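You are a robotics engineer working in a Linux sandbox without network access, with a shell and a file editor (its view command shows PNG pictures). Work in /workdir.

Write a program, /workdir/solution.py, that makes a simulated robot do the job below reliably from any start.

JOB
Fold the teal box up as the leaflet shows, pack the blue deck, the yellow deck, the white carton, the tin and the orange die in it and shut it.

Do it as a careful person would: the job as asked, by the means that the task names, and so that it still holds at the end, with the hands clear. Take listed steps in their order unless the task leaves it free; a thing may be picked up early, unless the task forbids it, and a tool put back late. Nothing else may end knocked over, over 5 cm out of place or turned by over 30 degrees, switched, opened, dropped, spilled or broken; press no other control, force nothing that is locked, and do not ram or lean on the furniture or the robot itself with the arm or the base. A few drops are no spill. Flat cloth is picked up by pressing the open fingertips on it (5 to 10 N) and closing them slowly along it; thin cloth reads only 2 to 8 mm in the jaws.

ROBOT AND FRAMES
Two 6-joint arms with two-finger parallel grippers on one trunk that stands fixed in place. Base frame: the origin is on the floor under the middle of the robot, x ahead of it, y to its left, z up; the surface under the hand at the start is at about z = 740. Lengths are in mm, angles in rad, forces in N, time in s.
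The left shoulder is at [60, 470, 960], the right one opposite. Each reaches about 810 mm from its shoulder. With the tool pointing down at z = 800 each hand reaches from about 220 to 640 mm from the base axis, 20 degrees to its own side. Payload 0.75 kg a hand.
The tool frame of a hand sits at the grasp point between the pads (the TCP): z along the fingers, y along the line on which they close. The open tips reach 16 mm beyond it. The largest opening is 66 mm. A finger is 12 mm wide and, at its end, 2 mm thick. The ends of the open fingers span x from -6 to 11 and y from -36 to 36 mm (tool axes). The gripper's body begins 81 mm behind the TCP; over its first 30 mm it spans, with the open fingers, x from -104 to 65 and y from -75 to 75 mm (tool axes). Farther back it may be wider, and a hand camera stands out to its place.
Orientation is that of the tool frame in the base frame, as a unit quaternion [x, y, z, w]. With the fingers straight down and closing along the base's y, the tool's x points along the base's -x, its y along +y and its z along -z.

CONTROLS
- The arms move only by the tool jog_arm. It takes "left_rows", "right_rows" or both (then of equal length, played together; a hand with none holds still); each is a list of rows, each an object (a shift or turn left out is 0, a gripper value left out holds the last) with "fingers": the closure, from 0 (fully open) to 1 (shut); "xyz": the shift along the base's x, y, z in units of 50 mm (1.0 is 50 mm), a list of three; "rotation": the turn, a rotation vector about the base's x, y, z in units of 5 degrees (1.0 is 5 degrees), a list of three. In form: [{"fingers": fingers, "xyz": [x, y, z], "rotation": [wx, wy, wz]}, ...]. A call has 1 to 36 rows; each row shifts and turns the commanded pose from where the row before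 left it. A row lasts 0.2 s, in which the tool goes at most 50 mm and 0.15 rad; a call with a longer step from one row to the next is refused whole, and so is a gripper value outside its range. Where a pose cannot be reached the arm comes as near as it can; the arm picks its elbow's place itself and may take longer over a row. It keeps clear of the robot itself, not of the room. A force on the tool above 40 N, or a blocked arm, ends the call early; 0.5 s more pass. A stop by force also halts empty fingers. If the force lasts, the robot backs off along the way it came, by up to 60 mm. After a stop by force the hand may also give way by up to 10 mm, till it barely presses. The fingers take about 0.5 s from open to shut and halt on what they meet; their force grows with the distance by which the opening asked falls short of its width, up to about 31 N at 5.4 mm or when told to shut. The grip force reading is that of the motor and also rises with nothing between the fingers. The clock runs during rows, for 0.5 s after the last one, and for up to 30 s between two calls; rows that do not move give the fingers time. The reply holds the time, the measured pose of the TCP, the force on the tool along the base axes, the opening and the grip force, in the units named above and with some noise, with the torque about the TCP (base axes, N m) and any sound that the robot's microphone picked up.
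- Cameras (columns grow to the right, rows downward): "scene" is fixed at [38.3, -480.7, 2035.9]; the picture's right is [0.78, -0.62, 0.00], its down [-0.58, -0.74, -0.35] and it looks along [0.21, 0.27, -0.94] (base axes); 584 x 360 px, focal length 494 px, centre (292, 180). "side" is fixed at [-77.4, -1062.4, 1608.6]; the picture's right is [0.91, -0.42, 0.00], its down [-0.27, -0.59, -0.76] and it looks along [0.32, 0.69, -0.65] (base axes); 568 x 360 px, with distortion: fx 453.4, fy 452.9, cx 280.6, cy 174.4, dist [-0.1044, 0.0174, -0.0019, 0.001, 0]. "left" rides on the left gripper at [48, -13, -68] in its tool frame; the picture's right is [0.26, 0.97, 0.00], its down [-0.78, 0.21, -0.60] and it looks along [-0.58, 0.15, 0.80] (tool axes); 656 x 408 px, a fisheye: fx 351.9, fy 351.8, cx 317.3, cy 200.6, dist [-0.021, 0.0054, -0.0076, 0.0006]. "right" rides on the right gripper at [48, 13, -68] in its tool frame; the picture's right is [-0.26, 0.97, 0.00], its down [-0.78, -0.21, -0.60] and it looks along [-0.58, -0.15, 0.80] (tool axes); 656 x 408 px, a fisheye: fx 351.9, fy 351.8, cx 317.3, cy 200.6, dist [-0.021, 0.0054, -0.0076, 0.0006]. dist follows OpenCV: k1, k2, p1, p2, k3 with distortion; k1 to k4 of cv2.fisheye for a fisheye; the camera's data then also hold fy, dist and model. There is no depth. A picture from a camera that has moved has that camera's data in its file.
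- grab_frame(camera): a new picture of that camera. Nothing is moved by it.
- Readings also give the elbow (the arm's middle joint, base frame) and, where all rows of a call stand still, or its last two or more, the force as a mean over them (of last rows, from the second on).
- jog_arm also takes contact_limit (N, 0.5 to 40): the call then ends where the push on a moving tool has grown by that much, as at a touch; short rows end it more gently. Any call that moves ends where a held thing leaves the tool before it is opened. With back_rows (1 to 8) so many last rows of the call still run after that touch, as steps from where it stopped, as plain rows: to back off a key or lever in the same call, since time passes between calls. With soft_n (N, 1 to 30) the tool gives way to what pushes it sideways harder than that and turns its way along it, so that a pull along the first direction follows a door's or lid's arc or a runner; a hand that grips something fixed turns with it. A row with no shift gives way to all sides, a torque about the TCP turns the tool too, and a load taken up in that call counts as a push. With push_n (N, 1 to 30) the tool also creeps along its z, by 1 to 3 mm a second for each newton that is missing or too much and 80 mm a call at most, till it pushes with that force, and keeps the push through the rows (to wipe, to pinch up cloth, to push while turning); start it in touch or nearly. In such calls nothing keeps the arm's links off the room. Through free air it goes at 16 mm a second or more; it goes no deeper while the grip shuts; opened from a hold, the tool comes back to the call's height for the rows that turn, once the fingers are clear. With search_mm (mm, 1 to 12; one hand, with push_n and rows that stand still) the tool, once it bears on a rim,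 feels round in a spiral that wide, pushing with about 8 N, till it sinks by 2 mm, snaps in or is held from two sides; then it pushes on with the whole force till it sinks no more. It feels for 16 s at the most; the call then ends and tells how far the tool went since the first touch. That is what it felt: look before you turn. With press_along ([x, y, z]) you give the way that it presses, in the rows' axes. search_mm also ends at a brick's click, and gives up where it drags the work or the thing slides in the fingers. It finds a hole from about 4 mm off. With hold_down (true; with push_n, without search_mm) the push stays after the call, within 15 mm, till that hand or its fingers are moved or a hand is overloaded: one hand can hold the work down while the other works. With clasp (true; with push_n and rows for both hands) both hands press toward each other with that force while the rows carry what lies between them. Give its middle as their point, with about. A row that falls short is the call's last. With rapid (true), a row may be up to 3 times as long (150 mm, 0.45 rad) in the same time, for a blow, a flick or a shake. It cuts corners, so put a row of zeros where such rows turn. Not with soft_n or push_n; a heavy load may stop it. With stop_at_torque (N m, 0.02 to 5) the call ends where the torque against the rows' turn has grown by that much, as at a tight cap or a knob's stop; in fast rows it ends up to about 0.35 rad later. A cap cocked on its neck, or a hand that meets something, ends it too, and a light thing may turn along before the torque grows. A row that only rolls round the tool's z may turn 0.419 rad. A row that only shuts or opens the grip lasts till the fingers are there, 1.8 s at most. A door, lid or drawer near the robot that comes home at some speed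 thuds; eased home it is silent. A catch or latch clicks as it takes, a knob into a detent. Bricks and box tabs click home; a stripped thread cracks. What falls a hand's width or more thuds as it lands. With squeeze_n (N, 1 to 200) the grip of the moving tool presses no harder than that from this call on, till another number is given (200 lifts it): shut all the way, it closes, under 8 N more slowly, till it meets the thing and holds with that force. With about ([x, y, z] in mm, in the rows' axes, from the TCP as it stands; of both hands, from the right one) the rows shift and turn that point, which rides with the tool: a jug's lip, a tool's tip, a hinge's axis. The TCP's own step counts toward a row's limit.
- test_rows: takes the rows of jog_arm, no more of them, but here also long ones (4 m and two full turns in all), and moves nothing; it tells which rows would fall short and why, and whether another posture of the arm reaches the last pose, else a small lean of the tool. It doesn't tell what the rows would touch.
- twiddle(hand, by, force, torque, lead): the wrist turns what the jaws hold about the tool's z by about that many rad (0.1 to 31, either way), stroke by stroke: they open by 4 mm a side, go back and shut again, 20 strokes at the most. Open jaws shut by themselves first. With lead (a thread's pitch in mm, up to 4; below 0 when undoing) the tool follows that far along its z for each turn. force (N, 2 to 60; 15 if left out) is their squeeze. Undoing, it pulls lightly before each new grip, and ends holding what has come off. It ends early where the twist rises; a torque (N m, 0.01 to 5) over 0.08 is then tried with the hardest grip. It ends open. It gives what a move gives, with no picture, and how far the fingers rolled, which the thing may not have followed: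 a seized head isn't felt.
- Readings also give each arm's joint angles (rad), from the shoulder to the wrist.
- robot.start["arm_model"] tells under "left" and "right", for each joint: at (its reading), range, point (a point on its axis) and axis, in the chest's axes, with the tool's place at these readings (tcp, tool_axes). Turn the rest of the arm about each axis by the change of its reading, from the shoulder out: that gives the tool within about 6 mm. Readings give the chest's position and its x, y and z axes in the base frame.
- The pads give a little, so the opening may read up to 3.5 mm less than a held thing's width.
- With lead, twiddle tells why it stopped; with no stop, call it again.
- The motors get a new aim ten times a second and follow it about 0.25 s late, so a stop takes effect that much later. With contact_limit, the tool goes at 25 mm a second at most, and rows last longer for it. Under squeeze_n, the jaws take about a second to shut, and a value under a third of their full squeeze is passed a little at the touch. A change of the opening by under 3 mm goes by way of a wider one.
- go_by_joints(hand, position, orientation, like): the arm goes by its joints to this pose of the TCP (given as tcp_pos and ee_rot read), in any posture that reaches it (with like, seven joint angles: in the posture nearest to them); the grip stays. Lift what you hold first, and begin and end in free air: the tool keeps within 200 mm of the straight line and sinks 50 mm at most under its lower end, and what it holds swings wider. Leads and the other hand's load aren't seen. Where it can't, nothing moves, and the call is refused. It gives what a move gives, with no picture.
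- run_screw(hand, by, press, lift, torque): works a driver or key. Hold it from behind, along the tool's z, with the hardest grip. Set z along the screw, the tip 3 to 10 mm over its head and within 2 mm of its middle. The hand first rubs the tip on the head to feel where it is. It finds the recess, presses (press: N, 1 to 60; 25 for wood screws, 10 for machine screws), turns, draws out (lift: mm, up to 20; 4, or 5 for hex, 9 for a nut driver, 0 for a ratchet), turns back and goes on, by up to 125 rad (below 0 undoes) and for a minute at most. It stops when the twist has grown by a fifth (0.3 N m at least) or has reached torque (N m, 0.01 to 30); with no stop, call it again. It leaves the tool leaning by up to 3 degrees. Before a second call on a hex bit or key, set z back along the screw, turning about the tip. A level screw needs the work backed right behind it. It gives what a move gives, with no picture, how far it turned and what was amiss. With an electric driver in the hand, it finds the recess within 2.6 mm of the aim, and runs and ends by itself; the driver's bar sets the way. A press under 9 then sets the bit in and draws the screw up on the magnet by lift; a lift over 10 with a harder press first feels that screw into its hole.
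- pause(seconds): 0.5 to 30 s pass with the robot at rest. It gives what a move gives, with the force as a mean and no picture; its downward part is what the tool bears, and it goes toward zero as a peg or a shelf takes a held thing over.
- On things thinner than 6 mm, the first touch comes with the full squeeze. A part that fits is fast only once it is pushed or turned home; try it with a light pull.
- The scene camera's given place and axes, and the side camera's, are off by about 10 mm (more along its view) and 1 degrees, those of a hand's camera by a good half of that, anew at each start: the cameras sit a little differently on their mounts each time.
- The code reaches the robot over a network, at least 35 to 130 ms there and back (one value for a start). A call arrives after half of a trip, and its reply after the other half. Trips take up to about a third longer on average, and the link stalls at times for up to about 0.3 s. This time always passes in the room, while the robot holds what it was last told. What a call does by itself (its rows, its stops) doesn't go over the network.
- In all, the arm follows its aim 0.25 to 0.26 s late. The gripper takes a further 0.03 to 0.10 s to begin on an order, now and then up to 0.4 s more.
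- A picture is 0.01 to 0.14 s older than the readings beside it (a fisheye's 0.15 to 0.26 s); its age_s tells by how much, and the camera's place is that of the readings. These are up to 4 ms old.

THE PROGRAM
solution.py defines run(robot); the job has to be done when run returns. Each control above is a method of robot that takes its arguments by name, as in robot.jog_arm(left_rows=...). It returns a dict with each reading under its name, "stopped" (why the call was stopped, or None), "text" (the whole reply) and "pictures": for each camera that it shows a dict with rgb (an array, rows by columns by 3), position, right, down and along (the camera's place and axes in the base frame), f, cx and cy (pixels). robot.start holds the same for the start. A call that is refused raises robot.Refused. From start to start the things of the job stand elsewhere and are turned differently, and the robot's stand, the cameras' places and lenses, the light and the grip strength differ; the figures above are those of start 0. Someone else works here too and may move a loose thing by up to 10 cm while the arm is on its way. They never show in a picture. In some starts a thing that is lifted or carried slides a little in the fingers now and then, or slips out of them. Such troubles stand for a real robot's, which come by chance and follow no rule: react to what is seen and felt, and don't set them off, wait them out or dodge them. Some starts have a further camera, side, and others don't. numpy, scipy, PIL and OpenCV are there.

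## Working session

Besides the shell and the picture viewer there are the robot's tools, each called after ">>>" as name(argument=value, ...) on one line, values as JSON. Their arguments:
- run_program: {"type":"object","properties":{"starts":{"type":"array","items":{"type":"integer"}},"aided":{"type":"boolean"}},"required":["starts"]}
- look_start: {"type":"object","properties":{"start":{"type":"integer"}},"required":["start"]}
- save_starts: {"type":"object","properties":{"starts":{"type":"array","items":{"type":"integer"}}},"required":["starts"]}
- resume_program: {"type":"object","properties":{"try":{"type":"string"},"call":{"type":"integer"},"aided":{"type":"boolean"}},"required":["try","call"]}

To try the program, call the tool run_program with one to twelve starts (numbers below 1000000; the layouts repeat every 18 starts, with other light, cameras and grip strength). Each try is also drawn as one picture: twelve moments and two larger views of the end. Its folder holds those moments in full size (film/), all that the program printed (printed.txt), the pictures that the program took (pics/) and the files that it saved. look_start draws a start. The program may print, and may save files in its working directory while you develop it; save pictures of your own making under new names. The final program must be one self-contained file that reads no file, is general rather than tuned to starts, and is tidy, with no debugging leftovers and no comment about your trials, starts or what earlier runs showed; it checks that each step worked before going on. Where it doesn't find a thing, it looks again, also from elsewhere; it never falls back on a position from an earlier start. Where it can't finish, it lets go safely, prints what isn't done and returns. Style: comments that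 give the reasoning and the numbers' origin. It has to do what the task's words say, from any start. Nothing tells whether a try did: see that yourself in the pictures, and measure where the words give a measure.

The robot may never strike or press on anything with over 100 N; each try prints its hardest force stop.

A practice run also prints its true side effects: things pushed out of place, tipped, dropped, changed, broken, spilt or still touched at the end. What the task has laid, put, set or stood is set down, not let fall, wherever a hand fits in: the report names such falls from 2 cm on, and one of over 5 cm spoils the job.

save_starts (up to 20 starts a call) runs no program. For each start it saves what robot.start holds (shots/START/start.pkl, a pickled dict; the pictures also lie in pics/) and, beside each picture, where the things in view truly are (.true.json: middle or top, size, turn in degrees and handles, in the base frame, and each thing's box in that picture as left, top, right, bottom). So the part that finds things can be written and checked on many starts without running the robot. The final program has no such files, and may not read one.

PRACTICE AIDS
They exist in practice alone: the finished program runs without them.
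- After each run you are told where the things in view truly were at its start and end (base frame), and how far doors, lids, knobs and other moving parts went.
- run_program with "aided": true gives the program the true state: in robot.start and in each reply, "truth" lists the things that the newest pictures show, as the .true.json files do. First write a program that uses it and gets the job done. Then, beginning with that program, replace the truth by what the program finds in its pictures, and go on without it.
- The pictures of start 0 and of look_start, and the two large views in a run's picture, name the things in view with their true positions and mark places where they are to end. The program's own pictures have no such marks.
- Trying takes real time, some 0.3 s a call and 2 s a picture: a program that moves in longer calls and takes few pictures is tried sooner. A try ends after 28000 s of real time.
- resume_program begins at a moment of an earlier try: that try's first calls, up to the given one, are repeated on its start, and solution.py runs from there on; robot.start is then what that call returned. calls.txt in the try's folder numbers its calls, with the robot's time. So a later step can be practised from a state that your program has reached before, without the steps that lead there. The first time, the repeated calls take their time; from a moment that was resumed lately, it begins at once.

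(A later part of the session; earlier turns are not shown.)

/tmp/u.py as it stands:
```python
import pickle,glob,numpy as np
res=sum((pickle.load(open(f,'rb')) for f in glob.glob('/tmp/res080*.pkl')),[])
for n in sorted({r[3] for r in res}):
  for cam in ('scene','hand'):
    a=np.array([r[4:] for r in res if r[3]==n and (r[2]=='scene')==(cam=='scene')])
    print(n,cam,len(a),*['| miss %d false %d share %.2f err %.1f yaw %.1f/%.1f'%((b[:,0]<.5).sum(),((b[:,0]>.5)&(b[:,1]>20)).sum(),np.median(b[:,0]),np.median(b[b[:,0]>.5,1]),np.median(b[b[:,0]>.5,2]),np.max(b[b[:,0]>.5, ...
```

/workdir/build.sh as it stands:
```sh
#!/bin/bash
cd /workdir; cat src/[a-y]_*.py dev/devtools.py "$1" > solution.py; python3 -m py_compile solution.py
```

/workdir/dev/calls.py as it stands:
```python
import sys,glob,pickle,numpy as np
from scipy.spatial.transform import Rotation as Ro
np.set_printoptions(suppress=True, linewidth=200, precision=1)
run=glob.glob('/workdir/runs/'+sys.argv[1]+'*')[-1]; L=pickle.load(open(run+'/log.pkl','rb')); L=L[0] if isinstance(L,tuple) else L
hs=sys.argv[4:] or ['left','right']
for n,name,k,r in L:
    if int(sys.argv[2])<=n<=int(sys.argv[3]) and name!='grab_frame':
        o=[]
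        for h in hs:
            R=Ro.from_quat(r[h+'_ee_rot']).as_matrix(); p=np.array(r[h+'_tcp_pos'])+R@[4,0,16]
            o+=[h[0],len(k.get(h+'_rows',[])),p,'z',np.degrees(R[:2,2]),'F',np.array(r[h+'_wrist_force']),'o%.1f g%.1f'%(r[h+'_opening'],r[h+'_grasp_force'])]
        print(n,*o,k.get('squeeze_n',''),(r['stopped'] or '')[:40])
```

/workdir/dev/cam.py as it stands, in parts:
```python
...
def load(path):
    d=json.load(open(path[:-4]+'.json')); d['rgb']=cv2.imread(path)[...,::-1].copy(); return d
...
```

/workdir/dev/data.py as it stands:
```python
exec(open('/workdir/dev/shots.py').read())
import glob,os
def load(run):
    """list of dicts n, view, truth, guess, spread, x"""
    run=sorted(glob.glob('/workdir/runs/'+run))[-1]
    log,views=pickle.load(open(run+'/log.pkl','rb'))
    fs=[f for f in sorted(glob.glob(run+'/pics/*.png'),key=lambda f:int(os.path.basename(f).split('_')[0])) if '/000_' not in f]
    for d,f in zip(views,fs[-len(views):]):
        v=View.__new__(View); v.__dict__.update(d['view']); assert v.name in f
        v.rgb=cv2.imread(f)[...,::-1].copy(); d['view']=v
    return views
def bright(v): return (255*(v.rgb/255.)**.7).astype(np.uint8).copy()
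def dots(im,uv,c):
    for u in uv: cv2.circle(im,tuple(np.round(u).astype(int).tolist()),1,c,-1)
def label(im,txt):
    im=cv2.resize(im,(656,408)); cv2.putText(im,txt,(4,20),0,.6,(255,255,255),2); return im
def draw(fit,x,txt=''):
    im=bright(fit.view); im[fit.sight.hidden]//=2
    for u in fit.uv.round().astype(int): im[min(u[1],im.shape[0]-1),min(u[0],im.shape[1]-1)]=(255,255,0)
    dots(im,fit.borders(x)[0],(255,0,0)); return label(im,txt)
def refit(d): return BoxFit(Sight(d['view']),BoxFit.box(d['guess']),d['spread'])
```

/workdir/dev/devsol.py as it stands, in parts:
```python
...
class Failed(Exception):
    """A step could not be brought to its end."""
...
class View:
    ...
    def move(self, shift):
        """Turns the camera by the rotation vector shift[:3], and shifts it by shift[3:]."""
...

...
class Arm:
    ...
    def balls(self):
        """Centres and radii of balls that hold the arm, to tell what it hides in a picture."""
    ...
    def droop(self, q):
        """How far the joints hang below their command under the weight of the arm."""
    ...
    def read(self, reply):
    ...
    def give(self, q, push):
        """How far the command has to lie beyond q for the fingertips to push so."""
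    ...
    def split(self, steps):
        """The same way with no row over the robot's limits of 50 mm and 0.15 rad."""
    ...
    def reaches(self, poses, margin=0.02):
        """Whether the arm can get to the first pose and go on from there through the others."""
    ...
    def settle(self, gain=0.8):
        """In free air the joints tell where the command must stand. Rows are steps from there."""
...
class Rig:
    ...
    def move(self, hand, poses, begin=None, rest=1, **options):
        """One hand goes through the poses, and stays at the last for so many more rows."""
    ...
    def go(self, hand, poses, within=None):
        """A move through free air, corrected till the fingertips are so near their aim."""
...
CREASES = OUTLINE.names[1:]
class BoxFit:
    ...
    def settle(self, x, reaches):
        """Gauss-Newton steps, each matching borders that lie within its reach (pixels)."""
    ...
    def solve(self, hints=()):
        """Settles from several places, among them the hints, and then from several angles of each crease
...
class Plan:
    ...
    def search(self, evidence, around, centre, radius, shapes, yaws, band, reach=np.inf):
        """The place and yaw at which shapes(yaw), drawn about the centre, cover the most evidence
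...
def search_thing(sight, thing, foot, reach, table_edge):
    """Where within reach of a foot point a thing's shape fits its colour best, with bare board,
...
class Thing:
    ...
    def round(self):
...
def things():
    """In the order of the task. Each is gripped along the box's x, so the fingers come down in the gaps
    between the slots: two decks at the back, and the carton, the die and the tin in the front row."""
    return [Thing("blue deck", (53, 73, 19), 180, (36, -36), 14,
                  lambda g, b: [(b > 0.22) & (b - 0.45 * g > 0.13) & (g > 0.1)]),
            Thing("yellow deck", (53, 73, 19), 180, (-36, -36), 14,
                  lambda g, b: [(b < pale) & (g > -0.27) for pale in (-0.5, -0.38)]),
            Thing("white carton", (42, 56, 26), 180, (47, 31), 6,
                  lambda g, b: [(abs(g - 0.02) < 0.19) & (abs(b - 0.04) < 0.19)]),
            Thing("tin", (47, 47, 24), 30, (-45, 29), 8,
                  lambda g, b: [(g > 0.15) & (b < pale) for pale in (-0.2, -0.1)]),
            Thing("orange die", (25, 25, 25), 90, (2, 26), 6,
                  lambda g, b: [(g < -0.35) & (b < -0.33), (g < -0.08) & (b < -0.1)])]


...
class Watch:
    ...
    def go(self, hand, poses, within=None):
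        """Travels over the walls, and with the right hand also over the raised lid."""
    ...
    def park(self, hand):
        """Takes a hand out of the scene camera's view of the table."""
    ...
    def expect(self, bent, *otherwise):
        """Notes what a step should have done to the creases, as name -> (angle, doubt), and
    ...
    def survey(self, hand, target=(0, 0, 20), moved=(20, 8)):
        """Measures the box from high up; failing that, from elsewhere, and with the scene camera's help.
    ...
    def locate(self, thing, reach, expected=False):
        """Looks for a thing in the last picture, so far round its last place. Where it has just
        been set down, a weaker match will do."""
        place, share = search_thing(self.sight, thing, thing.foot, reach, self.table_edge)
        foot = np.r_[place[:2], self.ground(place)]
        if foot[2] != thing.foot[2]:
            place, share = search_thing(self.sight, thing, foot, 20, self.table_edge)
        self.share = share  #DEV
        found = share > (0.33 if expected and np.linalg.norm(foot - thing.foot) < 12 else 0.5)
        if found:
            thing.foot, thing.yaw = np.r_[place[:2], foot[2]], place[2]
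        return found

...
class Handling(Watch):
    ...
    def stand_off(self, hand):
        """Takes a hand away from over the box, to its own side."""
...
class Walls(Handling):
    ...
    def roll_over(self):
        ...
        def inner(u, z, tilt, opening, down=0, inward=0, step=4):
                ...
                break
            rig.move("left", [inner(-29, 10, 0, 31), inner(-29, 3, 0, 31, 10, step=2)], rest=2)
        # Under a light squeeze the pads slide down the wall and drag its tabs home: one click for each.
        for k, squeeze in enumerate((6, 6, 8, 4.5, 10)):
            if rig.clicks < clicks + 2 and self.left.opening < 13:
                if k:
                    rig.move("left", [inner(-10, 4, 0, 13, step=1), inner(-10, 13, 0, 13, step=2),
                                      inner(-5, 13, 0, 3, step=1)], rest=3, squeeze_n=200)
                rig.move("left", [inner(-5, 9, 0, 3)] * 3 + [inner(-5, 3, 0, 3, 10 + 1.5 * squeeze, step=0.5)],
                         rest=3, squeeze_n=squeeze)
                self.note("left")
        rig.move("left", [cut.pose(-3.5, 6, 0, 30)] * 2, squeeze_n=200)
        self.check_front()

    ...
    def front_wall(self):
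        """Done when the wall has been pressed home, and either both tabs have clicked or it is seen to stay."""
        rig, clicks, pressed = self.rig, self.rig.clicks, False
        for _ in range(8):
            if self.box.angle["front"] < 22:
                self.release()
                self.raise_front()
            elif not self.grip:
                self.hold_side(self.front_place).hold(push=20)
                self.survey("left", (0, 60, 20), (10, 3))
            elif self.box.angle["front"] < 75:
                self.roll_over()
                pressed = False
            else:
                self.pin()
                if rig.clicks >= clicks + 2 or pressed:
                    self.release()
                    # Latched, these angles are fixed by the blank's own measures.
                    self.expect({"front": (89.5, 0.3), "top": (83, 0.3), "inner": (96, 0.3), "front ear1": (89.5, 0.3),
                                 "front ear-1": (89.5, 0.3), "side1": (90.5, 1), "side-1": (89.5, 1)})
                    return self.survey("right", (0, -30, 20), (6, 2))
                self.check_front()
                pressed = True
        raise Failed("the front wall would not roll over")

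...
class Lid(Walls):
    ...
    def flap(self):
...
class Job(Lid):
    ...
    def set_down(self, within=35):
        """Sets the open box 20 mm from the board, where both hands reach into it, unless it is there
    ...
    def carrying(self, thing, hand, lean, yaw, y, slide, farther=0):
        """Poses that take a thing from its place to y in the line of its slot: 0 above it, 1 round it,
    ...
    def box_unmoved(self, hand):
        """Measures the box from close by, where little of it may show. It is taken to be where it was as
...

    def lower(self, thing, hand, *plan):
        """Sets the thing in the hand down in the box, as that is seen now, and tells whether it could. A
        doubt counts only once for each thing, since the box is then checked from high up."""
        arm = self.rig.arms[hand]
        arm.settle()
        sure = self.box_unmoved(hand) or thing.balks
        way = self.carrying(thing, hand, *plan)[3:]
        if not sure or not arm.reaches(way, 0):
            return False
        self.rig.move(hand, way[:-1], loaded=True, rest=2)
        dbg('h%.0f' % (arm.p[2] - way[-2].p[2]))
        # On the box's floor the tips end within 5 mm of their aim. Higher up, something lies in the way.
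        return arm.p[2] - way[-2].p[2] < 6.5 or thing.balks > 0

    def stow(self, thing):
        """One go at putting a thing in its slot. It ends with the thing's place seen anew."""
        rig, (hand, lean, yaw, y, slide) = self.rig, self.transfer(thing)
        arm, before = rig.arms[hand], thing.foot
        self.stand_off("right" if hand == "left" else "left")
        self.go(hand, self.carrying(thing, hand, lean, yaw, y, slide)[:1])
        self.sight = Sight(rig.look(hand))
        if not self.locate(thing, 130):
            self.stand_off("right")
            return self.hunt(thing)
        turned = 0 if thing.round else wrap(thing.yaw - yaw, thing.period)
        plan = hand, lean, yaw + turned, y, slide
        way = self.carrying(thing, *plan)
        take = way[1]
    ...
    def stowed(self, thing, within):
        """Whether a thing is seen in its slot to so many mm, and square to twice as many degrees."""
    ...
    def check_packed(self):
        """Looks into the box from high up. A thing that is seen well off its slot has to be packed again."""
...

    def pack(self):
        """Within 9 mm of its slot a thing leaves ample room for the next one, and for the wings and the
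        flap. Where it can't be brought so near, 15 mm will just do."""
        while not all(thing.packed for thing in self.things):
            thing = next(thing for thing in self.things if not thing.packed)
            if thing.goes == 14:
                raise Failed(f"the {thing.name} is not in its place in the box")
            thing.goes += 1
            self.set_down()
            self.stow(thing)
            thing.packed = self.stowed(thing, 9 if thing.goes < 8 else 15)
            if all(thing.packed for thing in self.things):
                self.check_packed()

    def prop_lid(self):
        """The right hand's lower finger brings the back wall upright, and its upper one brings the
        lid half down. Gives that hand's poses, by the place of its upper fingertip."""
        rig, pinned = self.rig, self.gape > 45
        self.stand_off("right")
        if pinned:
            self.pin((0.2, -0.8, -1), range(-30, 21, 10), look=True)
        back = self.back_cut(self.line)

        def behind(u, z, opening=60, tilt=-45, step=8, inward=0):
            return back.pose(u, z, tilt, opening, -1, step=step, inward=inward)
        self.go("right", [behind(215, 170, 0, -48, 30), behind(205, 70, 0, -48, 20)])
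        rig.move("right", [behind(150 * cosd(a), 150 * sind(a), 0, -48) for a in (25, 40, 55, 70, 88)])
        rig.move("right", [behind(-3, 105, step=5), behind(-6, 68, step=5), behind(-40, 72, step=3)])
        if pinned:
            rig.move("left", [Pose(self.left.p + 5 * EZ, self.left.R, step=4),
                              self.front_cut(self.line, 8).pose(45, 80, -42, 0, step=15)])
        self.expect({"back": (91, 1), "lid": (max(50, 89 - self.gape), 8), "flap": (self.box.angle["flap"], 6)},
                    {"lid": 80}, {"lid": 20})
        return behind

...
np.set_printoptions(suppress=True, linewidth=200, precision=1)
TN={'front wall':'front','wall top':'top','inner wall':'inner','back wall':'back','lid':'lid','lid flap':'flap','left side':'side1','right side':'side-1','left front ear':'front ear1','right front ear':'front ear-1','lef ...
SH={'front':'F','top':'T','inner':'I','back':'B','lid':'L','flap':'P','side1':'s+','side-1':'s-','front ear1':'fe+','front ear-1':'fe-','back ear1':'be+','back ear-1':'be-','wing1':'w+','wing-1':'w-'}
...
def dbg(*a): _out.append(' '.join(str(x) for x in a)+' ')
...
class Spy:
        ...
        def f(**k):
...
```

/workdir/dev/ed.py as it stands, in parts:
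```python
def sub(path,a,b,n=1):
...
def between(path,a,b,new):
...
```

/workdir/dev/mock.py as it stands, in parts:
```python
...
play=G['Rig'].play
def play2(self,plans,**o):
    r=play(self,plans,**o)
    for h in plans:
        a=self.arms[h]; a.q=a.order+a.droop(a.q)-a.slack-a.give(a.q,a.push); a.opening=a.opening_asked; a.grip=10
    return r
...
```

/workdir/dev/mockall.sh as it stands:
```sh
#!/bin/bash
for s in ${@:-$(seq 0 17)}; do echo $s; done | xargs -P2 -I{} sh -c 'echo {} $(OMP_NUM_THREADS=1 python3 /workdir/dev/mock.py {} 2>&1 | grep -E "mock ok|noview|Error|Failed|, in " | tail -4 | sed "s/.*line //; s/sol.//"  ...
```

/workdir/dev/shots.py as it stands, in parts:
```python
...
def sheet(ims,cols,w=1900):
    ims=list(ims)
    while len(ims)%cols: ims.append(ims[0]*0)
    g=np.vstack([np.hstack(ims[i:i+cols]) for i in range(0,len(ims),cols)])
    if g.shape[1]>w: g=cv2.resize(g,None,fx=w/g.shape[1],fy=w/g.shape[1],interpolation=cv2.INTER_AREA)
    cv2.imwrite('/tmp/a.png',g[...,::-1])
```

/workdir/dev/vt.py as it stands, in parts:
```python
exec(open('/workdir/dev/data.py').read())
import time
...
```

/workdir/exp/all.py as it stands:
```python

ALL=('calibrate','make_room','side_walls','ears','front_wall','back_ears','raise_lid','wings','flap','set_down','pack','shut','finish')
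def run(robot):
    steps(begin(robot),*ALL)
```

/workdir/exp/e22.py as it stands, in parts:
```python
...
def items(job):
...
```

```bash
cd /workdir; cat >> /tmp/u.py <<'E'
for r in res:
    if r[3]=='orange die' and r[2]!='scene' and (abs(r[4]-r[7])>.1 or '5019' in r[0] and 410<r[1]<436): print(r[:3],np.round(r[4:],2))
print([ (r[0][-4:],r[1],round(r[7],2)) for r in res if r[3]=='orange die' and r[2]!='scene' and r[7]<.5])
E
python3 /tmp/u.py | tail -n +11 | sed 's/np.float64//g'
```

```text
('080_start5019', 414, 'left') [0.66 3.28 1.   0.66 3.28 1.  ]
('080_start5019', 416, 'left') [0.92 3.82 3.   0.92 3.82 3.  ]
('080_start5019', 418, 'left') [-2.000e-02  5.028e+01  1.300e+01 -2.000e-02  5.028e+01  1.300e+01]
('080_start5019', 420, 'left') [0.9  3.79 0.   0.9  3.79 0.  ]
('080_start5019', 422, 'left') [ 2.000e-02  4.893e+01  1.100e+01 -0.000e+00  4.896e+01  1.100e+01]
('080_start5019', 424, 'left') [0.9  5.48 4.   0.9  5.48 4.  ]
('080_start5019', 426, 'left') [-3.00e-02  4.93e+01  1.20e+01  7.60e-01  2.62e+00  5.00e+00]
('080_start5019', 428, 'left') [0.92 3.79 2.   0.92 3.79 2.  ]
('080_start5019', 430, 'left') [1.000e-02 4.867e+01 1.100e+01 1.000e-02 4.867e+01 1.100e+01]
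('080_start5019', 432, 'left') [0.91 3.67 3.   0.91 3.67 3.  ]
('080_start5019', 434, 'left') [0.77 2.29 1.   0.74 2.29 5.  ]
[('4138', 319, (0.31)), ('4138', 323, (0.15)), ('4138', 374, (0.28)), ('4138', 413, (0.46)), ('4138', 418, (0.1)), ('4138', 457, (0.06)), ('5004', 324, (0.17)), ('5004', 353, (0.14)), ('5004', 400, (0.17)), ('5004', 407, (0.14)), ('5004', 460, (0.5)), ('5004', 466, (0.12)), ('5005', 394, (0.21)), ('5007', 420, (-0.33)), ('5007', 444, (0.13)), ('5009', 479, (-0.15)), ('5009', 501, (0.39)), ('5009', 549, (0.47)), ('5009', 551, (0.48)), ('5012', 346, (0.18)), ('5012', 372, (0.19)), ('5012', 419, (0.18)), ('5012', 429, (0.19)), ('5012', 462, (0.47)), ('5012', 476, (0.5)), ('5012', 480, (0.07)), ('5012', 497, (0.16)), ('5014', 339, (0.18)), ('5014', 371, (0.17)), ('5014', 415, (0.17)), ('5014', 423, (0.18)), ('5014', 455, (0.45)), ('5014', 482, (0.18)), ('5019', 327, (0.11)), ('5019', 375, (0.18)), ('5019', 418, (-0.02)), ('5019', 422, (-0.0)), ('5019', 430, (0.01)), ('5019', 439, (-0.15)), ('5019', 444, (0.21)), ('5019', 451, (0.19))]
```

```bash
cd /workdir; python3 - <<'E'
exec(open('/workdir/dev/ed.py').read())
sub(W,'''        place, share = search_thing(self.sight, thing, thing.foot, reach, self.table_edge)
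        foot =''','''        # The coarse start of a wide search may be drawn off by a patch of shadow, so a narrow one is done too.
        place, share = max((search_thing(self.sight, thing, thing.foot, far, self.table_edge) for far in (reach, 20)),
                           key=lambda found: found[1])
        foot =''')
sub(W,"(47, 31), 6,","(47, 31), 10,")
sub(W,"(-45, 29), 8,","(-45, 29), 11,")
sub(J,'''        self.stand_off("right" if hand == "left" else "left")
        self.go(hand, self.carrying''','''        if hand == "left":
            self.stand_off("right")
        else:
            # Merely standing off, the left hand would hang over the board, where the right one has to go.
            self.park("left")
        self.go(hand, self.carrying''')
between(J,"    def lower(self","    def stow(self",'''    def lower(self, thing, hand, *plan):
        """Sets the thing in the hand down in the box, as that is seen now, and tells whether it could. Each
        time it can't, the box is checked from high up; a doubt that outlasts this is set aside."""
        arm = self.rig.arms[hand]
        arm.settle()
        sure = self.box_unmoved(hand) or thing.balks > 0
        way = self.carrying(thing, hand, *plan)[3:]
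        if not sure or not arm.reaches(way, 0):
            return False
        self.rig.move(hand, way[:-1], loaded=True, rest=2)
        dbg('h%.0f' % (arm.p[2] - way[-2].p[2]))
        # On the box's floor the tips end within 6 mm of their aim. Higher up, something lies in the way.
        return arm.p[2] - way[-2].p[2] < 7 or thing.balks > 2

''')
between(J,"    def pack(self):","    def prop_lid",'''    def fill(self):
        """Within 9 mm of its slot a thing leaves ample room for the next one, and for the wings and the
        flap. Where it can't be brought so near, 15 mm will just do."""
        while not all(thing.packed for thing in self.things):
            thing = next(thing for thing in self.things if not thing.packed)
            if thing.goes == 16:
                raise Failed(f"the {thing.name} is not in its place in the box")
            thing.goes += 1
            self.set_down()
            self.stow(thing)
            thing.packed = self.stowed(thing, 9 if thing.goes < 8 else 15)

    def pack(self):
        """A later thing may push an earlier one aside, so all are checked once more at the end."""
        self.fill()
        self.check_packed()
        self.fill()

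''')
E
./build.sh exp/all.py; cp solution.py dev/devsol.py
cat > dev/gap.py <<'E'
# least gap between the two arms along the mock run
s=open('/workdir/dev/mock.py').read()
s=s.replace("def play2(self,plans,**o):\n","""import traceback
GAPS={}
def play2(self,plans,**o):
    n=max(len(p) for p in plans.values()); keep={h:(a.q,a.opening) for h,a in self.arms.items()}
    who='/'.join(f.name for f in traceback.extract_stack() if f.filename.endswith('solution.py') and f.name not in('run','steps','go','move','travel'))
    for k in list(range(0,n,2))+[n-1]:
        for h,p in plans.items():
            a=self.arms[h]; st=p[min(k,len(p)-1)]; a.q=st[0]+a.droop(st[0])-st[1]-a.give(st[0],st[3]); a.opening=st[2]
        L,R=[np.array([[*c,r*(0.7 if r==65 else 1)] for c,r in a.balls()]) for a in self.arms.values()]
        g=(np.linalg.norm(L[:,None,:3]-R[None,:,:3],axis=2)-L[:,None,3]-R[None,:,3]).min()
        GAPS[who]=min(GAPS.get(who,1e9),g)
    for h,a in self.arms.items(): a.q,a.opening=keep[h]
""")
s+="\nprint(sys.argv[1],[(w,round(g)) for w,g in sorted(GAPS.items(),key=lambda x:x[1]) if g<25])"
exec(s)
E
time (seq 0 17 | xargs -P2 -I{} sh -c 'OMP_NUM_THREADS=1 python3 dev/gap.py {} 2>&1 | tail -1' | sort -n | cut -c1-420)
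```

```text
0 [('back_ears/ear/roll_ear', -32), ('wings/roll_wing', -25), ('front_wall/survey', -12), ('back_ears/ear/roll_ear/survey', -3), ('front_wall/roll_over', 5), ('front_wall/roll_over/check_front', 15), ('shut/tuck/tuck_flap/both', 22), ('raise_lid/lift_lid', 23)]
1 [('back_ears/ear/roll_ear', -32), ('wings/roll_wing', -25), ('front_wall/survey', -12), ('back_ears/ear/roll_ear/survey', -3), ('front_wall/roll_over', 5), ('front_wall/roll_over/check_front', 15), ('shut/tuck/tuck_flap/both', 22), ('raise_lid/lift_lid', 23)]
2 [('back_ears/ear/roll_ear', -32), ('wings/roll_wing', -25), ('front_wall/survey', -12), ('back_ears/ear/roll_ear/survey', -3), ('front_wall/roll_over', 5), ('front_wall/roll_over/check_front', 15), ('shut/tuck/tuck_flap/both', 22), ('raise_lid/lift_lid', 23)]
3 [('back_ears/ear/roll_ear', -32), ('wings/roll_wing', -25), ('front_wall/survey', -12), ('back_ears/ear/roll_ear/survey', -3), ('front_wall/roll_over', 5), ('front_wall/roll_over/check_front', 15), ('shut/tuck/tuck_flap/both', 22), ('raise_lid/lift_lid', 23)]
4 [('back_ears/ear/roll_ear', -32), ('wings/roll_wing', -25), ('front_wall/survey', -12), ('back_ears/ear/roll_ear/survey', -3), ('front_wall/roll_over', 5), ('front_wall/roll_over/check_front', 15), ('shut/tuck/tuck_flap/both', 22), ('raise_lid/lift_lid', 23)]
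5 [('back_ears/ear/roll_ear', -32), ('wings/roll_wing', -25), ('front_wall/survey', -12), ('back_ears/ear/roll_ear/survey', -3), ('front_wall/roll_over', 5), ('front_wall/roll_over/check_front', 15), ('shut/tuck/tuck_flap/both', 22), ('raise_lid/lift_lid', 23)]
6 [('back_ears/ear/roll_ear', -32), ('wings/roll_wing', -25), ('front_wall/survey', -12), ('back_ears/ear/roll_ear/survey', -3), ('front_wall/roll_over', 5), ('front_wall/roll_over/check_front', 15), ('shut/tuck/tuck_flap/both', 22), ('raise_lid/lift_lid', 23)]
7 [('back_ears/ear/roll_ear', -32), ('wings/roll_wing', -25), ('front_wall/survey', -11), ('back_ears/ear/roll_ear/survey', -3), ('front_wall/roll_over', 5), ('front_wall/roll_over/check_front', 15), ('shut/tuck/tuck_flap/both', 22), ('raise_lid/lift_lid', 23)]
8 [('back_ears/ear/roll_ear', -32), ('wings/roll_wing', -25), ('front_wall/survey', -11), ('back_ears/ear/roll_ear/survey', -3), ('front_wall/roll_over', 5), ('front_wall/roll_over/check_front', 15), ('shut/tuck/tuck_flap/both', 22), ('raise_lid/lift_lid', 23)]
9 [('back_ears/ear/roll_ear', -32), ('wings/roll_wing', -25), ('front_wall/survey', -12), ('back_ears/ear/roll_ear/survey', -3), ('front_wall/roll_over', 5), ('front_wall/roll_over/check_front', 15), ('shut/tuck/tuck_flap/both', 22), ('raise_lid/lift_lid', 23)]
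10 [('back_ears/ear/roll_ear', -32), ('wings/roll_wing', -25), ('front_wall/survey', -11), ('back_ears/ear/roll_ear/survey', -3), ('front_wall/roll_over', 5), ('front_wall/roll_over/check_front', 15), ('shut/tuck/tuck_flap/both', 22), ('raise_lid/lift_lid', 23)]
11 [('back_ears/ear/roll_ear', -32), ('wings/roll_wing', -25), ('front_wall/survey', -12), ('back_ears/ear/roll_ear/survey', -3), ('front_wall/roll_over', 5), ('front_wall/roll_over/check_front', 15), ('shut/tuck/tuck_flap/both', 22), ('raise_lid/lift_lid', 23)]
12 [('back_ears/ear/roll_ear', -32), ('wings/roll_wing', -25), ('front_wall/survey', -12), ('back_ears/ear/roll_ear/survey', -3), ('front_wall/roll_over', 5), ('front_wall/roll_over/check_front', 15), ('shut/tuck/tuck_flap/both', 22), ('raise_lid/lift_lid', 23)]
13 [('back_ears/ear/roll_ear', -32), ('wings/roll_wing', -25), ('front_wall/survey', -12), ('back_ears/ear/roll_ear/survey', -3), ('front_wall/roll_over', 5), ('front_wall/roll_over/check_front', 15), ('shut/tuck/tuck_flap/both', 22), ('raise_lid/lift_lid', 23)]
14 [('back_ears/ear/roll_ear', -32), ('wings/roll_wing', -25), ('front_wall/survey', -12), ('back_ears/ear/roll_ear/survey', -3), ('front_wall/roll_over', 5), ('front_wall/roll_over/check_front', 15), ('shut/tuck/tuck_flap/both', 22), ('raise_lid/lift_lid', 23)]
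15 [('back_ears/ear/roll_ear', -32), ('wings/roll_wing', -25), ('front_wall/survey', -11), ('back_ears/ear/roll_ear/survey', -3), ('front_wall/roll_over', 5), ('front_wall/roll_over/check_front', 15), ('shut/tuck/tuck_flap/both', 22), ('raise_lid/lift_lid', 23)]
16 [('back_ears/ear/roll_ear', -32), ('wings/roll_wing', -25), ('front_wall/survey', -12), ('back_ears/ear/roll_ear/survey', -3), ('front_wall/roll_over', 5), ('front_wall/roll_over/check_front', 15), ('shut/tuck/tuck_flap/both', 22), ('raise_lid/lift_lid', 23)]
17 [('back_ears/ear/roll_ear', -32), ('wings/roll_wing', -25), ('front_wall/survey', -12), ('back_ears/ear/roll_ear/survey', -3), ('front_wall/roll_over', 5), ('front_wall/roll_over/check_front', 15), ('shut/tuck/tuck_flap/both', 22), ('raise_lid/lift_lid', 23)]
real	1m22.338s
user	2m40.500s
sys	0m0.904s
```

```bash
cd /workdir; python3 - <<'E'
import glob,re,collections
c=collections.Counter(); runs=0
for f in sorted(glob.glob('runs/0[78]*/trace.txt')):
    t=open(f).read(); 
    if '== calibrate' not in t: continue
    runs+=1
    parts=re.split(r'== (\w+) \d+ t=\d+',t)
    for body,name in zip(parts[::2],parts[1::2]+['last']):
        for l in re.findall(r'!! .*',body):
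            k='other arm' if 'other arm' in l else 'force' if 'force on' in l else 'held' if 'held' in l else 'click' if 'click' in l else re.sub(r'[-\d.]+','',l)[:90]
            c[name,k]+=1
print(runs)
for k,v in sorted(c.items()): print(k,v)
E
```

```text
85
('back_ears', 'force') 4
('finish', 'force') 1
('front_wall', 'click') 76
('front_wall', 'force') 5
('front_wall', 'held') 41
('last', 'force') 15
('last', 'held') 7
('last', 'other arm') 6
('pack', 'force') 2
('pack', 'held') 2
('shut', 'force') 4
('shut', 'held') 10
('side_walls', 'force') 41
('side_walls', 'held') 19
('wings', 'held') 174
```

```bash
cd /workdir; python3 - <<'E'
import glob,re,collections
for f in sorted(glob.glob('runs/0[78]*/trace.txt')):
    t=open(f).read(); 
    if '== calibrate' not in t: continue
    parts=re.split(r'== (\w+) \d+ t=\d+',t)
    for body,name in zip(parts[::2],parts[1::2]+['last']):
        if name in('back_ears','front_wall','finish','shut','pack'):
            for l in re.findall(r'!! .*force on.*',body): print(f[5:-10],name,l[:75])
E
cat > /tmp/h.py <<'E'
import glob,pickle,re,numpy as np
# sideways force on the resting left hand while the right one works
for step in ('back_ears','wings'):
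    out=[]
    for f in sorted(glob.glob('/workdir/runs/0[78][09]*/log.pkl')):
        t=open(f.replace('log.pkl','trace.txt')).read(); m=dict(re.findall(r'== (\w+) (\d+)',t))
        if step not in m or 'calibrate' not in m: continue
        names=list(m); a,b=int(m[names[names.index(step)-1]]),int(m[step])
        log,_=pickle.load(open(f,'rb')); best=0; prev=None
        for n,name,k,r in log:
            if 'left_tcp_pos' not in r: continue
            p=np.array(r['left_tcp_pos'])
            if a<n<=b and name=='jog_arm' and 'left_rows' not in k: best=max(best,np.linalg.norm(p-prev))
            prev=p
        out.append(round(best,1))
    print(step,np.array(out))
E
python3 /tmp/h.py
```

```text
073_start131 pack !! 328 row 15 (left): force on tool changed by as much as was asked
073_start205 front_wall !! 196 row 2 (left): force on tool passed its limit at 40 N (readings are f
073_start36 shut !! 417 row 9 (right): force on tool passed its limit at 43 N (readings are 
073_start36 shut !! 418 row 8 (right): force on tool passed its limit at 43 N (readings are 
074_start333 shut !! 410 row 6 (right): force on tool passed its limit at 44 N (readings are 
074_start333 shut !! 427 row 19 (right): force on tool passed its limit at 40 N (readings are
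075_start131 finish !! 479 row 14 (left): force on tool passed its limit at 40 N (readings are 
075_start23 pack !! 363 row 12 (left): force on tool changed by as much as was asked
075_start919 front_wall !! 203 row 2 (left): force on tool passed its limit at 40 N (readings are f
075_start960 front_wall !! 200 row 2 (left): force on tool passed its limit at 40 N (readings are f
079_start2081 back_ears !! 246 row 4 (right): force on tool passed its limit at 46 N (readings are 
079_start3007 front_wall !! 200 row 2 (left): force on tool passed its limit at 40 N (readings are f
079_start3007 back_ears !! 213 row 5 (right): force on tool passed its limit at 40 N (readings are 
079_start3007 back_ears !! 216 row 4 (right): force on tool passed its limit at 41 N (readings are 
079_start3007 back_ears !! 219 row 7 (right): force on tool passed its limit at 40 N (readings are 
079_start4157 front_wall !! 202 row 2 (left): force on tool passed its limit at 40 N (readings are f
back_ears [0.7 1.  0.6 0.5 0.8 1.9 0.6 1.3 0.3 0.6 1.5 0.5 0.9 0.6 1.8 0.5 0.3 0.5
 0.5 0.5]
wings [0.9 0.6 0.5 0.5 1.1 1.3 0.5 1.8 0.7 1.4 0.9 0.6 0.9 0.6 0.6 1.8 1.3 1.
 0.5 0.9]
```

```bash
cd /workdir; python3 dev/calls.py 079_start3007 199 222 | cut -c1-215; sed -n '/== front_wall/,/== back_ears/p' runs/079_start3007/trace.txt | cut -c1-200;  python3 dev/calls.py 079_start2081 243 247 | cut -c1-215
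```

```text
200 l 3 [346.8 -27.2 746.3] z [8.2 0.2] F [-1.2  0.6  0.8] o21.5 g0.0 r 0 [ 302.9 -152.2  754.4] z [ 3.4 33.9] F [-0.3  0.5  1.7] o1.7 g26.5 200 stopped in row 2 (left hand): the force 
201 l 0 [346.8 -27.3 746.3] z [8.2 0.2] F [-0.8 -0.2  0. ] o21.5 g0.0 r 1 [ 303.3 -152.   754. ] z [ 3.4 33.9] F [-2.1 -4.3 20.2] o1.7 g27.2  
202 l 8 [344.3 -25.3 838.6] z [  8.  -15.1] F [ 2.5 -4.3 -0.9] o66.0 g0.0 r 0 [ 303.3 -151.9  753.9] z [ 3.5 34. ] F [-2.7 -3.5 21.7] o1.7 g27.1  
204 l 25 [368.2 -28.1 790.8] z [ 12.2 -21.4] F [-0.3 -0.1  1.8] o0.1 g21.6 r 0 [ 303.5 -151.7  754. ] z [ 3.3 34.1] F [-1.4 -3.5 21.9] o1.7 g27.0  
205 l 5 [368.7 -28.6 793.6] z [ 11.7 -21.6] F [ 0.6 -0.9  1.2] o0.1 g21.1 r 0 [ 303.4 -151.9  754.2] z [ 3.3 34.1] F [-1.6 -3.1 21.3] o1.7 g26.9  
206 l 6 [368.6 -27.6 788.7] z [ 11.6 -20.9] F [-2.6  3.5 21.2] o0.1 g21.6 r 0 [ 303.5 -152.   754.1] z [ 3.3 34.1] F [-1.5 -2.2 19.7] o1.7 g27.1  
208 l 0 [368.6 -27.8 788.7] z [ 11.6 -20.9] F [-4.2  6.2 22.5] o0.1 g21.1 r 2 [ 303.4 -152.   754.4] z [ 3.5 33.9] F [ 2.6 -0.5 -0.3] o1.7 g27.5  
209 l 0 [368.6 -28.  788.7] z [ 11.6 -21. ] F [-3.   6.  21.8] o0.1 g21.3 r 10 [ 304.9 -147.9  830.7] z [ 3.8 34.9] F [-0.7  0.1 -2.3] o43.5 g0.0  
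210 l 0 [368.7 -28.2 788.7] z [ 11.6 -21. ] F [-2.6  5.  22.7] o0.1 g21.2 r 27 [ 352.1 -197.2  991.2] z [2.8 5.3] F [-0.3 -0.5 -3. ] o65.9 g0.0  
212 l 0 [369.3 -28.3 788.7] z [ 11.7 -21.1] F [-1.5  3.2 19.8] o0.1 g21.7 r 21 [ 341.1 -180.7  779.6] z [2.8 4.6] F [-3.7 -1.6 27.5] o39.7 g0.1  
213 l 0 [369.2 -28.2 789. ] z [ 11.6 -21. ] F [-2.5  2.4  3.8] o0.1 g21.3 r 5 [ 340.9 -182.3  779.7] z [2.8 4. ] F [ 0.1 -1.1  5.7] o39.8 g0.2  stopped in row 5 (right hand): the force
214 l 1 [369.2 -28.5 788.6] z [ 11.4 -20.7] F [-6.8 12.6 26.4] o0.1 g21.4 r 0 [ 341.2 -182.5  779.8] z [2.8 4. ] F [-0.1 -2.1  2.5] o40.0 g0.3  
215 l 0 [369.3 -28.6 788.3] z [ 11.4 -20.7] F [-6.5 11.8 26.4] o0.1 g21.3 r 4 [ 341.9 -182.4  778.5] z [3.2 4.2] F [-3.6  0.3 28.3] o39.5 g0.0  
216 l 0 [369.1 -28.3 788.7] z [ 11.3 -20.6] F [-1.5  1.9  3.4] o0.1 g21.2 r 4 [ 341.4 -184.1  779. ] z [2.8 4. ] F [-0.1 -1.4  7.4] o40.0 g0.0  stopped in row 4 (right hand): the force
217 l 1 [369.5 -28.6 788.5] z [ 11.6 -21. ] F [-3.8  5.3 26.8] o0.1 g21.5 r 0 [ 341.7 -184.2  779.1] z [2.8 4. ] F [-0.7  0.5  2. ] o40.1 g0.2  
218 l 0 [369.7 -28.7 788.4] z [ 11.6 -21.1] F [-2.4  3.  23.3] o0.1 g21.0 r 4 [ 342.4 -183.   778.3] z [3.3 4.3] F [-0.4  1.3 28.1] o39.9 g0.0  
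219 l 0 [369.5 -28.4 788.8] z [ 11.6 -21.1] F [-1.5  1.8  3.7] o0.1 g21.4 r 7 [ 346.  -184.5  777.5] z [3.6 4.4] F [-0.2  0.   1.2] o0.0 g0.0 200 stopped in row 7 (right hand): the force
220 l 1 [369.7 -28.5 788.7] z [ 11.6 -21.1] F [-1.   2.3 20.1] o0.1 g20.9 r 0 [ 346.  -184.5  777.5] z [3.6 4.4] F [-0.5 -0.5  0.4] o0.0 g0.0  
221 l 0 [369.8 -28.9 788.6] z [ 11.7 -21.1] F [-1.1  1.8 21.6] o0.1 g20.5 r 36 [ 326.7 -159.9  759.7] z [1.7 2.2] F [-0.5 -0.7  0.2] o0.0 g0.3  
222 l 0 [369.9 -29.1 788.6] z [ 11.7 -21.3] F [-1.1  1.  21.3] o0.1 g20.6 r 36 [ 313.6 -150.4  761.1] z [2.  2.7] F [ 4.1  2.  -1.6] o0.0 g0.1  
== front_wall 211 t=607
  !! 213 row 5 (right): force on tool passed its limit at 40 N (readings are fr
  !! 216 row 4 (right): force on tool passed its limit at 41 N (readings are fr
  !! 219 row 7 (right): force on tool passed its limit at 40 N (readings are fr
[224r -81,-46,20 o0 F5,2,-2 | 398,-113,-1 ]
[227r -68,-92,251 o66 SEE 0.97/1200 dz-2 e-1,0,-2 | 398,-113,-1 ]
[235r -80,-50,22 o2 F3,-2,-3 | 400,-112,-1 be-=152 ]
[238r -66,-90,255 o66 SEE 0.99/1238 dz-2 e0,-1,-1 | 400,-112,-1 be-=90 ]
[245r 79,-43,21 o3 F-11,-6,4 | 401,-112,0 be+=153 ]
[248r -12,-86,249 o66 SEE 0.85/814 dz-1 e-2,-2,-1 | 401,-113,0 be+=91 ]
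== back_ears 249 t=729
244 l 0 [360.8 -10.8 786. ] z [ 11.1 -19.4] F [ 1.3  0.7 22.6] o0.2 g23.7 r 21 [ 335.4 -169.5  777.1] z [3.8 2.7] F [-1.6 -0.6 25.6] o39.7 g0.0  
245 l 0 [360.9 -10.8 786. ] z [ 11.1 -19.4] F [ 0.3 -0.2 23. ] o0.2 g23.6 r 5 [ 334.  -172.6  776.1] z [3.5 1.7] F [-1.5 -2.  36.4] o39.7 g0.0  
246 l 0 [360.3 -10.9 786.2] z [ 11.  -19.5] F [-1.   2.7  2.5] o0.2 g23.6 r 4 [ 328.6 -178.2  768. ] z [2.1 0.4] F [-0.3  0.7 -1.9] o40.0 g0.0  stopped in row 4 (right hand): the force
247 l 2 [360.7 -10.7 786.2] z [ 10.9 -19.7] F [ 0.   0.8 24.7] o0.2 g23.6 r 0 [ 328.9 -177.9  768.5] z [2.1 0.5] F [-0.1 -0.4 -1.9] o40.0 g0.0  
```

```bash
cd /workdir; for r in 079_start3007 079_start2081; do sed -n '/== side_walls/,/== back_ears/p' runs/$r/trace.txt | grep -E "be-|==" | cut -c1-160; done; cat > /tmp/h.py <<'E'
import glob,pickle,re,numpy as np,collections
# high forces at the end of calls, by step and hand
res=collections.defaultdict(list)
for f in sorted(glob.glob('/workdir/runs/0[78]*/log.pkl')):
    t=open(f.replace('log.pkl','trace.txt')).read(); m=re.findall(r'== (\w+) (\d+)',t)
    if not m or m[0][0]!='calibrate': continue
    e=re.findall(r'be-([+-]\d+)',t.split('== front_wall')[0].split('\n')[-2]) if '== front_wall' in t else []
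    if e: res['err'].append((f.split('/')[3],e[0]))
print(res)
E
python3 /tmp/h.py
```

```text
== side_walls 112 t=311
[147r -78,-51,23 o2 F-1,-3,0 | 404,-174,-12 be-=135 ]
[150r -50,-92,259 o66 SEE 0.98/907 dz1 e-5,-5,0 | 403,-174,-13 be-=79 ]
== ears 160 t=483
[167l -64,153,110 o66 SEE 0.97/1002 dz-0 e-5,-5,-1 s--5 be-+43 | 400,-201,-1 s-=88 be-=37 ]
[181l -57,82,79 o40 SEE 0.80/1987 dz3 e-6,-5,-1 s--7 be-+48 | 396,-111,0 t2 fe-=89 s-=91 F=74 T=5 be-=31 fe+=84 ]
[185l -61,129,123 o66 SEE 0.82/1820 dz-0 e-4,-6,-1 s--5 T-9 I+9 be-+48 | 397,-111,0 fe-=86 F=51 T=35 I=1 ]
[203l -53,82,94 o66 SEE 0.94/1255 dz-0 e-5,-5,-1 be-+48 | 397,-111,-1 ]
[211r -40,-93,251 o66 SEE 0.87/1048 dz-1 e-2,-3,-1 be-+31 | 397,-111,-1 be-=49 s+=89 ]
== front_wall 211 t=607
[235r -80,-50,22 o2 F3,-2,-3 | 400,-112,-1 be-=152 ]
[238r -66,-90,255 o66 SEE 0.99/1238 dz-2 e0,-1,-1 | 400,-112,-1 be-=90 ]
== back_ears 249 t=729
== side_walls 145 t=440
[181r -79,-51,24 o2 F0,-2,1 | 397,-138,-13 be-=134 ]
[184r -40,-90,251 o66 SEE 0.99/899 dz0 e2,-6,-2 | 396,-137,-13 be-=78 ]
== ears 197 t=620
[202l -70,153,108 o66 SEE 0.91/943 dz-0 e6,-8,-1 be-+53 | 395,-165,-1 s-=89 be-=26 ]
[209l -54,86,86 o66 F-3,7,2 | 388,-173,-1 F=58 T=8 I=6 fe+=77 s-=79 be-=30 ]
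[213l -51,83,82 o40 SEE 0.89/2548 dz5 e1,-4,-2 s--8 be-+55 | 386,-98,0 t2 F=73 fe+=83 fe-=89 s-=92 be-=24 ]
[217l -62,127,125 o66 SEE 0.91/2011 dz-1 e6,-7,-1 T-7 I+7 s--6 be-+54 | 386,-97,0 F=50 T=31 I=1 fe-=87 ]
[233l -50,86,99 o66 SEE 0.93/1239 dz-1 e2,-6,-2 be-+53 | 388,-98,-1 I=100 ]
[243r -36,-88,247 o65 SEE 0.87/1075 dz-1 e6,-5,-2 be-+36 | 388,-98,-1 s+=89 be-=43 ]
== front_wall 243 t=745
[257r -59,-89,251 o66 BLIND 0.91/1202 dz-2 e8,-2,-2 be-+36 | 388,-99,-1 ]
[267r -82,-41,22 o2 F3,2,-2 | 388,-99,-1 s-=88 be-=155 ]
[270r -58,-84,251 o66 SEE 0.95/1211 dz-2 e7,-3,-2 | 388,-99,-1 be-=91 ]
== back_ears 281 t=869
defaultdict(<class 'list'>, {'err': [('073_start122', '+15'), ('073_start36', '+7'), ('073_start58', '+14'), ('073_start71', '+10'), ('074_start218', '+15'), ('074_start260', '+13'), ('074_start333', '+15'), ('074_start401', '+18'), ('074_start444', '+13'), ('074_start610', '+14'), ('074_start816', '+6'), ('075_start1022', '+11'), ('075_start218', '+8'), ('075_start333', '+11'), ('075_start900', '+8'), ('075_start919', '+9'), ('075_start960', '+13'), ('075_start979', '+6'), ('076_start1097', '+15'), ('076_start1100', '+9'), ('076_start1113', '+13'), ('076_start1130', '+8'), ('076_start1174', '+12'), ('078_start3001', '+15'), ('078_start3003', '+15'), ('078_start3004', '+9'), ('078_start3006', '+17'), ('078_start3007', '+12'), ('078_start3009', '+13'), ('078_start3010', '+12'), ('079_start2081', '+36'), ('079_start3002', '+17'), ('079_start3007', '+31'), ('079_start3996', '+14'), ('079_start4019', '+6'), ('079_start4080', '+10'), ('079_start4138', '+17'), ('080_start4138', '+16'), ('080_start5005', '+16'), ('080_start5007', '+14')]})
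```

```bash
cd /workdir; python3 - <<'E'
exec(open('/workdir/dev/ed.py').read())
sub(J,'''                    return self.survey("right", (0, -30, 20), (6, 2))''','''                    # The hand that held the side wall has pushed its back ear some way out again.
                    self.expect({"back ear-1": (65, 15)})
                    return self.survey("right", (0, -30, 20), (6, 2))''')
sub(J,'''                rig.move("left", [inner(-5, 9, 0, 3)] * 3 + [inner(-5, 3, 0, 3, 10 + 1.5 * squeeze, step=0.5)],
                         rest=3, squeeze_n=squeeze)
''','''                # The push ends before the jaws open, or the fingers would shoot down on the table.
                drag = [inner(-5, 3, 0, 3, 10 + 1.5 * squeeze, step=0.5)] * 6 + [inner(-5, 3, 0, 3, 3)]
                rig.move("left", [inner(-5, 9, 0, 3)] * 3 + drag, squeeze_n=squeeze)
''')
E
./build.sh exp/all.py; cp solution.py dev/devsol.py
cat > /tmp/t.py <<'E'
exec(open('/workdir/dev/data.py').read())
import re
for run in sorted(glob.glob('/workdir/runs/080_*')):
    n=int(re.search(r'== front_wall (\d+)',open(run+'/trace.txt').read()).group(1))
    d=[d for d in load(os.path.basename(run)) if d['n']==n][0]
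    k=6+list(CREASES).index('back ear-1'); old=d['x'][k]; d['guess'][k]=65; d['spread'][k]=15
    f=refit(d).solve(); t=d['truth'].get('teal box right back ear',{}).get('now')
    print(run[-4:],'true',t,'old %.0f new %.0f +-%.1f'%(old,f.x[k],f.doubt[k]),f.good,(f.x[:3]-d['x'][:3]).round(1))
E
python3 /tmp/t.py; dev/mockall.sh; cat final.sh; ./final.sh; wc -l solution.py; python3 -m pyflakes solution.py 2>&1 | head
```

```text
4138 true 59.8 old 76 new 65 +-15.0 True [0. 0. 0.]
5004 true 76.9 old 78 new 65 +-15.0 True [-0.   0.1 -0. ]
5005 true 62.2 old 78 new 65 +-15.0 True [0. 0. 0.]
5007 true 58.5 old 73 new 65 +-15.0 True [0. 0. 0.]
5009 true 81.2 old 82 new 65 +-15.0 True [-0. -0. -0.]
5012 true 64.7 old 67 new 65 +-15.0 True [0. 0. 0.]
5014 true 67.6 old 68 new 65 +-15.0 True [0. 0. 0.]
5019 true 72.0 old 75 new 65 +-15.0 True [0. 0. 0.]
0 mock ok 3920 4714.032
1 mock ok 3965 4766.281
2 mock ok 3994 4758.411
3 mock ok 3900 4638.263
4 mock ok 4068 4899.749
5 mock ok 4677 5735.215
6 mock ok 4017 4834.836
7 mock ok 4008 4802.917
8 mock ok 4005 4816.772
9 mock ok 4005 4816.623
10 mock ok 4033 4845.126
11 mock ok 3958 4810.768
12 mock ok 4013 4815.886
13 mock ok 3941 4784.625
14 mock ok 3951 4800.769
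15 mock ok 3912 4655.830
16 mock ok 4046 4870.726
17 mock ok 4000 4799.288
#!/bin/bash
# the tidy program: src without the lines for tracing
cd /workdir; cat src/[a-y]_*.py | grep -v '^ *dbg(\|^ *self\.note(\|#DEV$' | sed "s/ or 'MOCK' in globals()//" > solution.py; python3 -m py_compile solution.py
grep -n "dbg\|MOCK\|DEV\|\.note(" solution.py; awk 'length>120 {print "long " FNR}' solution.py; wc -l solution.py
2446 solution.py
2446 solution.py
python3.13: No module named pyflakes
```

```bash
cd /workdir; cat > /tmp/t.py <<'E'
exec(open('/workdir/dev/data.py').read())
import re
ims=[]
for run in ('080_start4138','080_start5007'):
    n=int(re.search(r'== front_wall (\d+)',open('/workdir/runs/'+run+'/trace.txt').read()).group(1))
    V=[d for d in load(run) if 'x' in d]; i=[d['n'] for d in V].index(n)
    ims.append(np.hstack([draw(refit(d),d['x'],str(d['n'])) for d in V[i:i+2]]))
cv2.imwrite('/tmp/a.png',np.vstack(ims)[...,::-1])
E
python3 /tmp/t.py; sed -n 67,150p src/e_see.py
```

```text
    def edges(self, level, strength):
        """Where the level drops most steeply, and in which direction."""
        du, dv = (cv2.Sobel(cv2.GaussianBlur(level, (0, 0), 0.7), cv2.CV_32F, *d) / 8 for d in ((1, 0), (0, 1)))
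        ridge = cv2.Canny(*((d * 100 / strength).astype(np.int16) for d in (du, dv)), 60, 100, L2gradient=True)
        v, u = np.nonzero((ridge > 0) & ~self.hidden)
        slope = np.hypot(du, dv)
        normals = -np.column_stack([du[v, u], dv[v, u]]) / slope[v, u, None]
        uv, steps = np.column_stack([u, v]), vec(-1, 0, 1)
        at = peak(np.nan_to_num(sample(slope, uv[:, None] + normals[:, None] * steps[:, None])), steps)[0]
        return uv + normals * at[:, None], normals


class Outline:
    """Points along the panels' edges, and the means to tell which of them a camera sees."""

    def __init__(self):
        self.names = list(PANELS)
        # A row for each 5 mm of edge: its panel, place, normal, half the width of its brown strip (as a
        # vector), its kind (0 crease, 1 cut, 2 slot) and its length.
        shapes = [np.array(p[3], float) for p in PANELS.values()]
        self.sides, rows = [], []
        for k, shape in enumerate(shapes):
            d = np.roll(shape, -1, 0) - shape
            normals = np.column_stack([-d[:, 1], d[:, 0]]) / np.linalg.norm(d, axis=1)[:, None]
            self.sides.append((normals.T, (normals * shape).sum(1)))
            joined = [other.astype(np.float32) for name, other in zip(self.names, shapes)
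                      if PANELS[name][0] == self.names[k] or PANELS[self.names[k]][0] == name]
            for corner, side, n in zip(shape, d, normals):
                count = max(round(np.linalg.norm(side) / 5), 1)
                for p in corner + side * (np.arange(count)[:, None] + 0.5) / count:
                    crease = any(cv2.pointPolygonTest(other, tuple(p + 0.3 * n), False) > 0 for other in joined)
                    # The inner wall's two tabs stand out by 4.3 mm.
                    tab = 4.3 * (abs(p[1] - 171) < 0.1 and 37 < abs(p[0]) < 69)
                    length = np.linalg.norm(side) / count
                    rows.append([k, p[0], p[1] + tab, 0, *n, 0, 0, 0, CARD / 2, not crease, length])
        for s in (1, -1):
            # A slot in the floor shows as a strip that is not teal, just as a cut edge does.
            rows += [[0, s * x, 76, CARD / 2, 0, 1, 0, 0, 2.2, 0, 2, 5] for x in range(38, 69, 5)]
            rows.append([0, s * 53.2, 76, CARD / 2, 1, 0, 0, 18.2, 0, 0, 2, 4])
        rows = np.array(rows)
        self.owner, self.points, self.normals = rows[:, 0].astype(int), rows[:, 1:4], rows[:, 4:7]
        self.widths, self.cut, self.slot, self.length = rows[:, 7:10], rows[:, 10] > 0, rows[:, 10] > 1, rows[:, 11]
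        self.moves = np.eye(len(shapes), dtype=bool)     # [panel, crease that carries it]
        for k, name in enumerate(self.names[1:], 1):
            self.moves[k] |= self.moves[self.names.index(PANELS[name][0])]

    def depth(self, frames, eye, points):
        """How far beyond each point the ray from the eye first meets card (below 0: before it)."""
        nearest = np.full(len(points), np.inf)
        for (R, t), (normals, offsets) in zip(frames, self.sides):
            start, d = (eye - t) @ R, (points - eye) @ R
            s = -start[2] / (d[:, 2] + 1e-12)
            hit = (s > 0) & np.all((start[:2] + s[:, None] * d[:, :2]) @ normals < offsets, axis=1)
            nearest = np.where(hit, np.minimum(nearest, s), nearest)
        return (nearest - 1) * np.linalg.norm(points - eye, axis=1)

    def borders(self, frames, eye):
        """Where teal is to end as seen from the eye: at the box's silhouette, and on both sides of
        the brown cut edges. Gives the places, the way out of the teal, the panels and lengths."""
        R, t = (np.array(a)[self.owner] for a in zip(*frames))
        p, n, width = (np.einsum("nij,nj->ni", R, a) for a in (self.points, self.normals, self.widths))
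        p = p + t
        distance = np.linalg.norm(p - eye, axis=1)
        across = np.cross(np.cross(n, R[:, :, 2]), (p - eye) / distance[:, None])
        slant = np.linalg.norm(across, axis=1)
        across /= slant[:, None] + 1e-9
        half = np.where(self.cut, np.abs((across * width).sum(1)), CARD / 2)[:, None]
        # A cut edge shows where it faces the eye and is about a pixel wide or more.
        brown = self.cut & (self.slot | (((eye - p) * n).sum(1) > 0)) & (half[:, 0] > distance / 600)
        # Rays to each point, and to just beside it, tell whether it is hidden and where there is card.
        beside = (half + 2.5) * across
        free, one, other = self.depth(frames, eye, np.vstack([p, p + beside, p - beside])).reshape(3, -1)
        parts = []
        for s, this, that in ((1, one, other), (-1, other, one)):
            ok = (free > -4) & (this < np.inf) & (brown | (that == np.inf)) & (slant > 0.2)
            parts.append(((p + s * np.where(brown, 1, -1)[:, None] * half * across)[ok], -s * across[ok],
                          self.owner[ok], (self.length * slant / distance)[ok]))
        return [np.concatenate(a) for a in zip(*parts)]


OUTLINE = Outline()
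CREASES = OUTLINE.names[1:]
```

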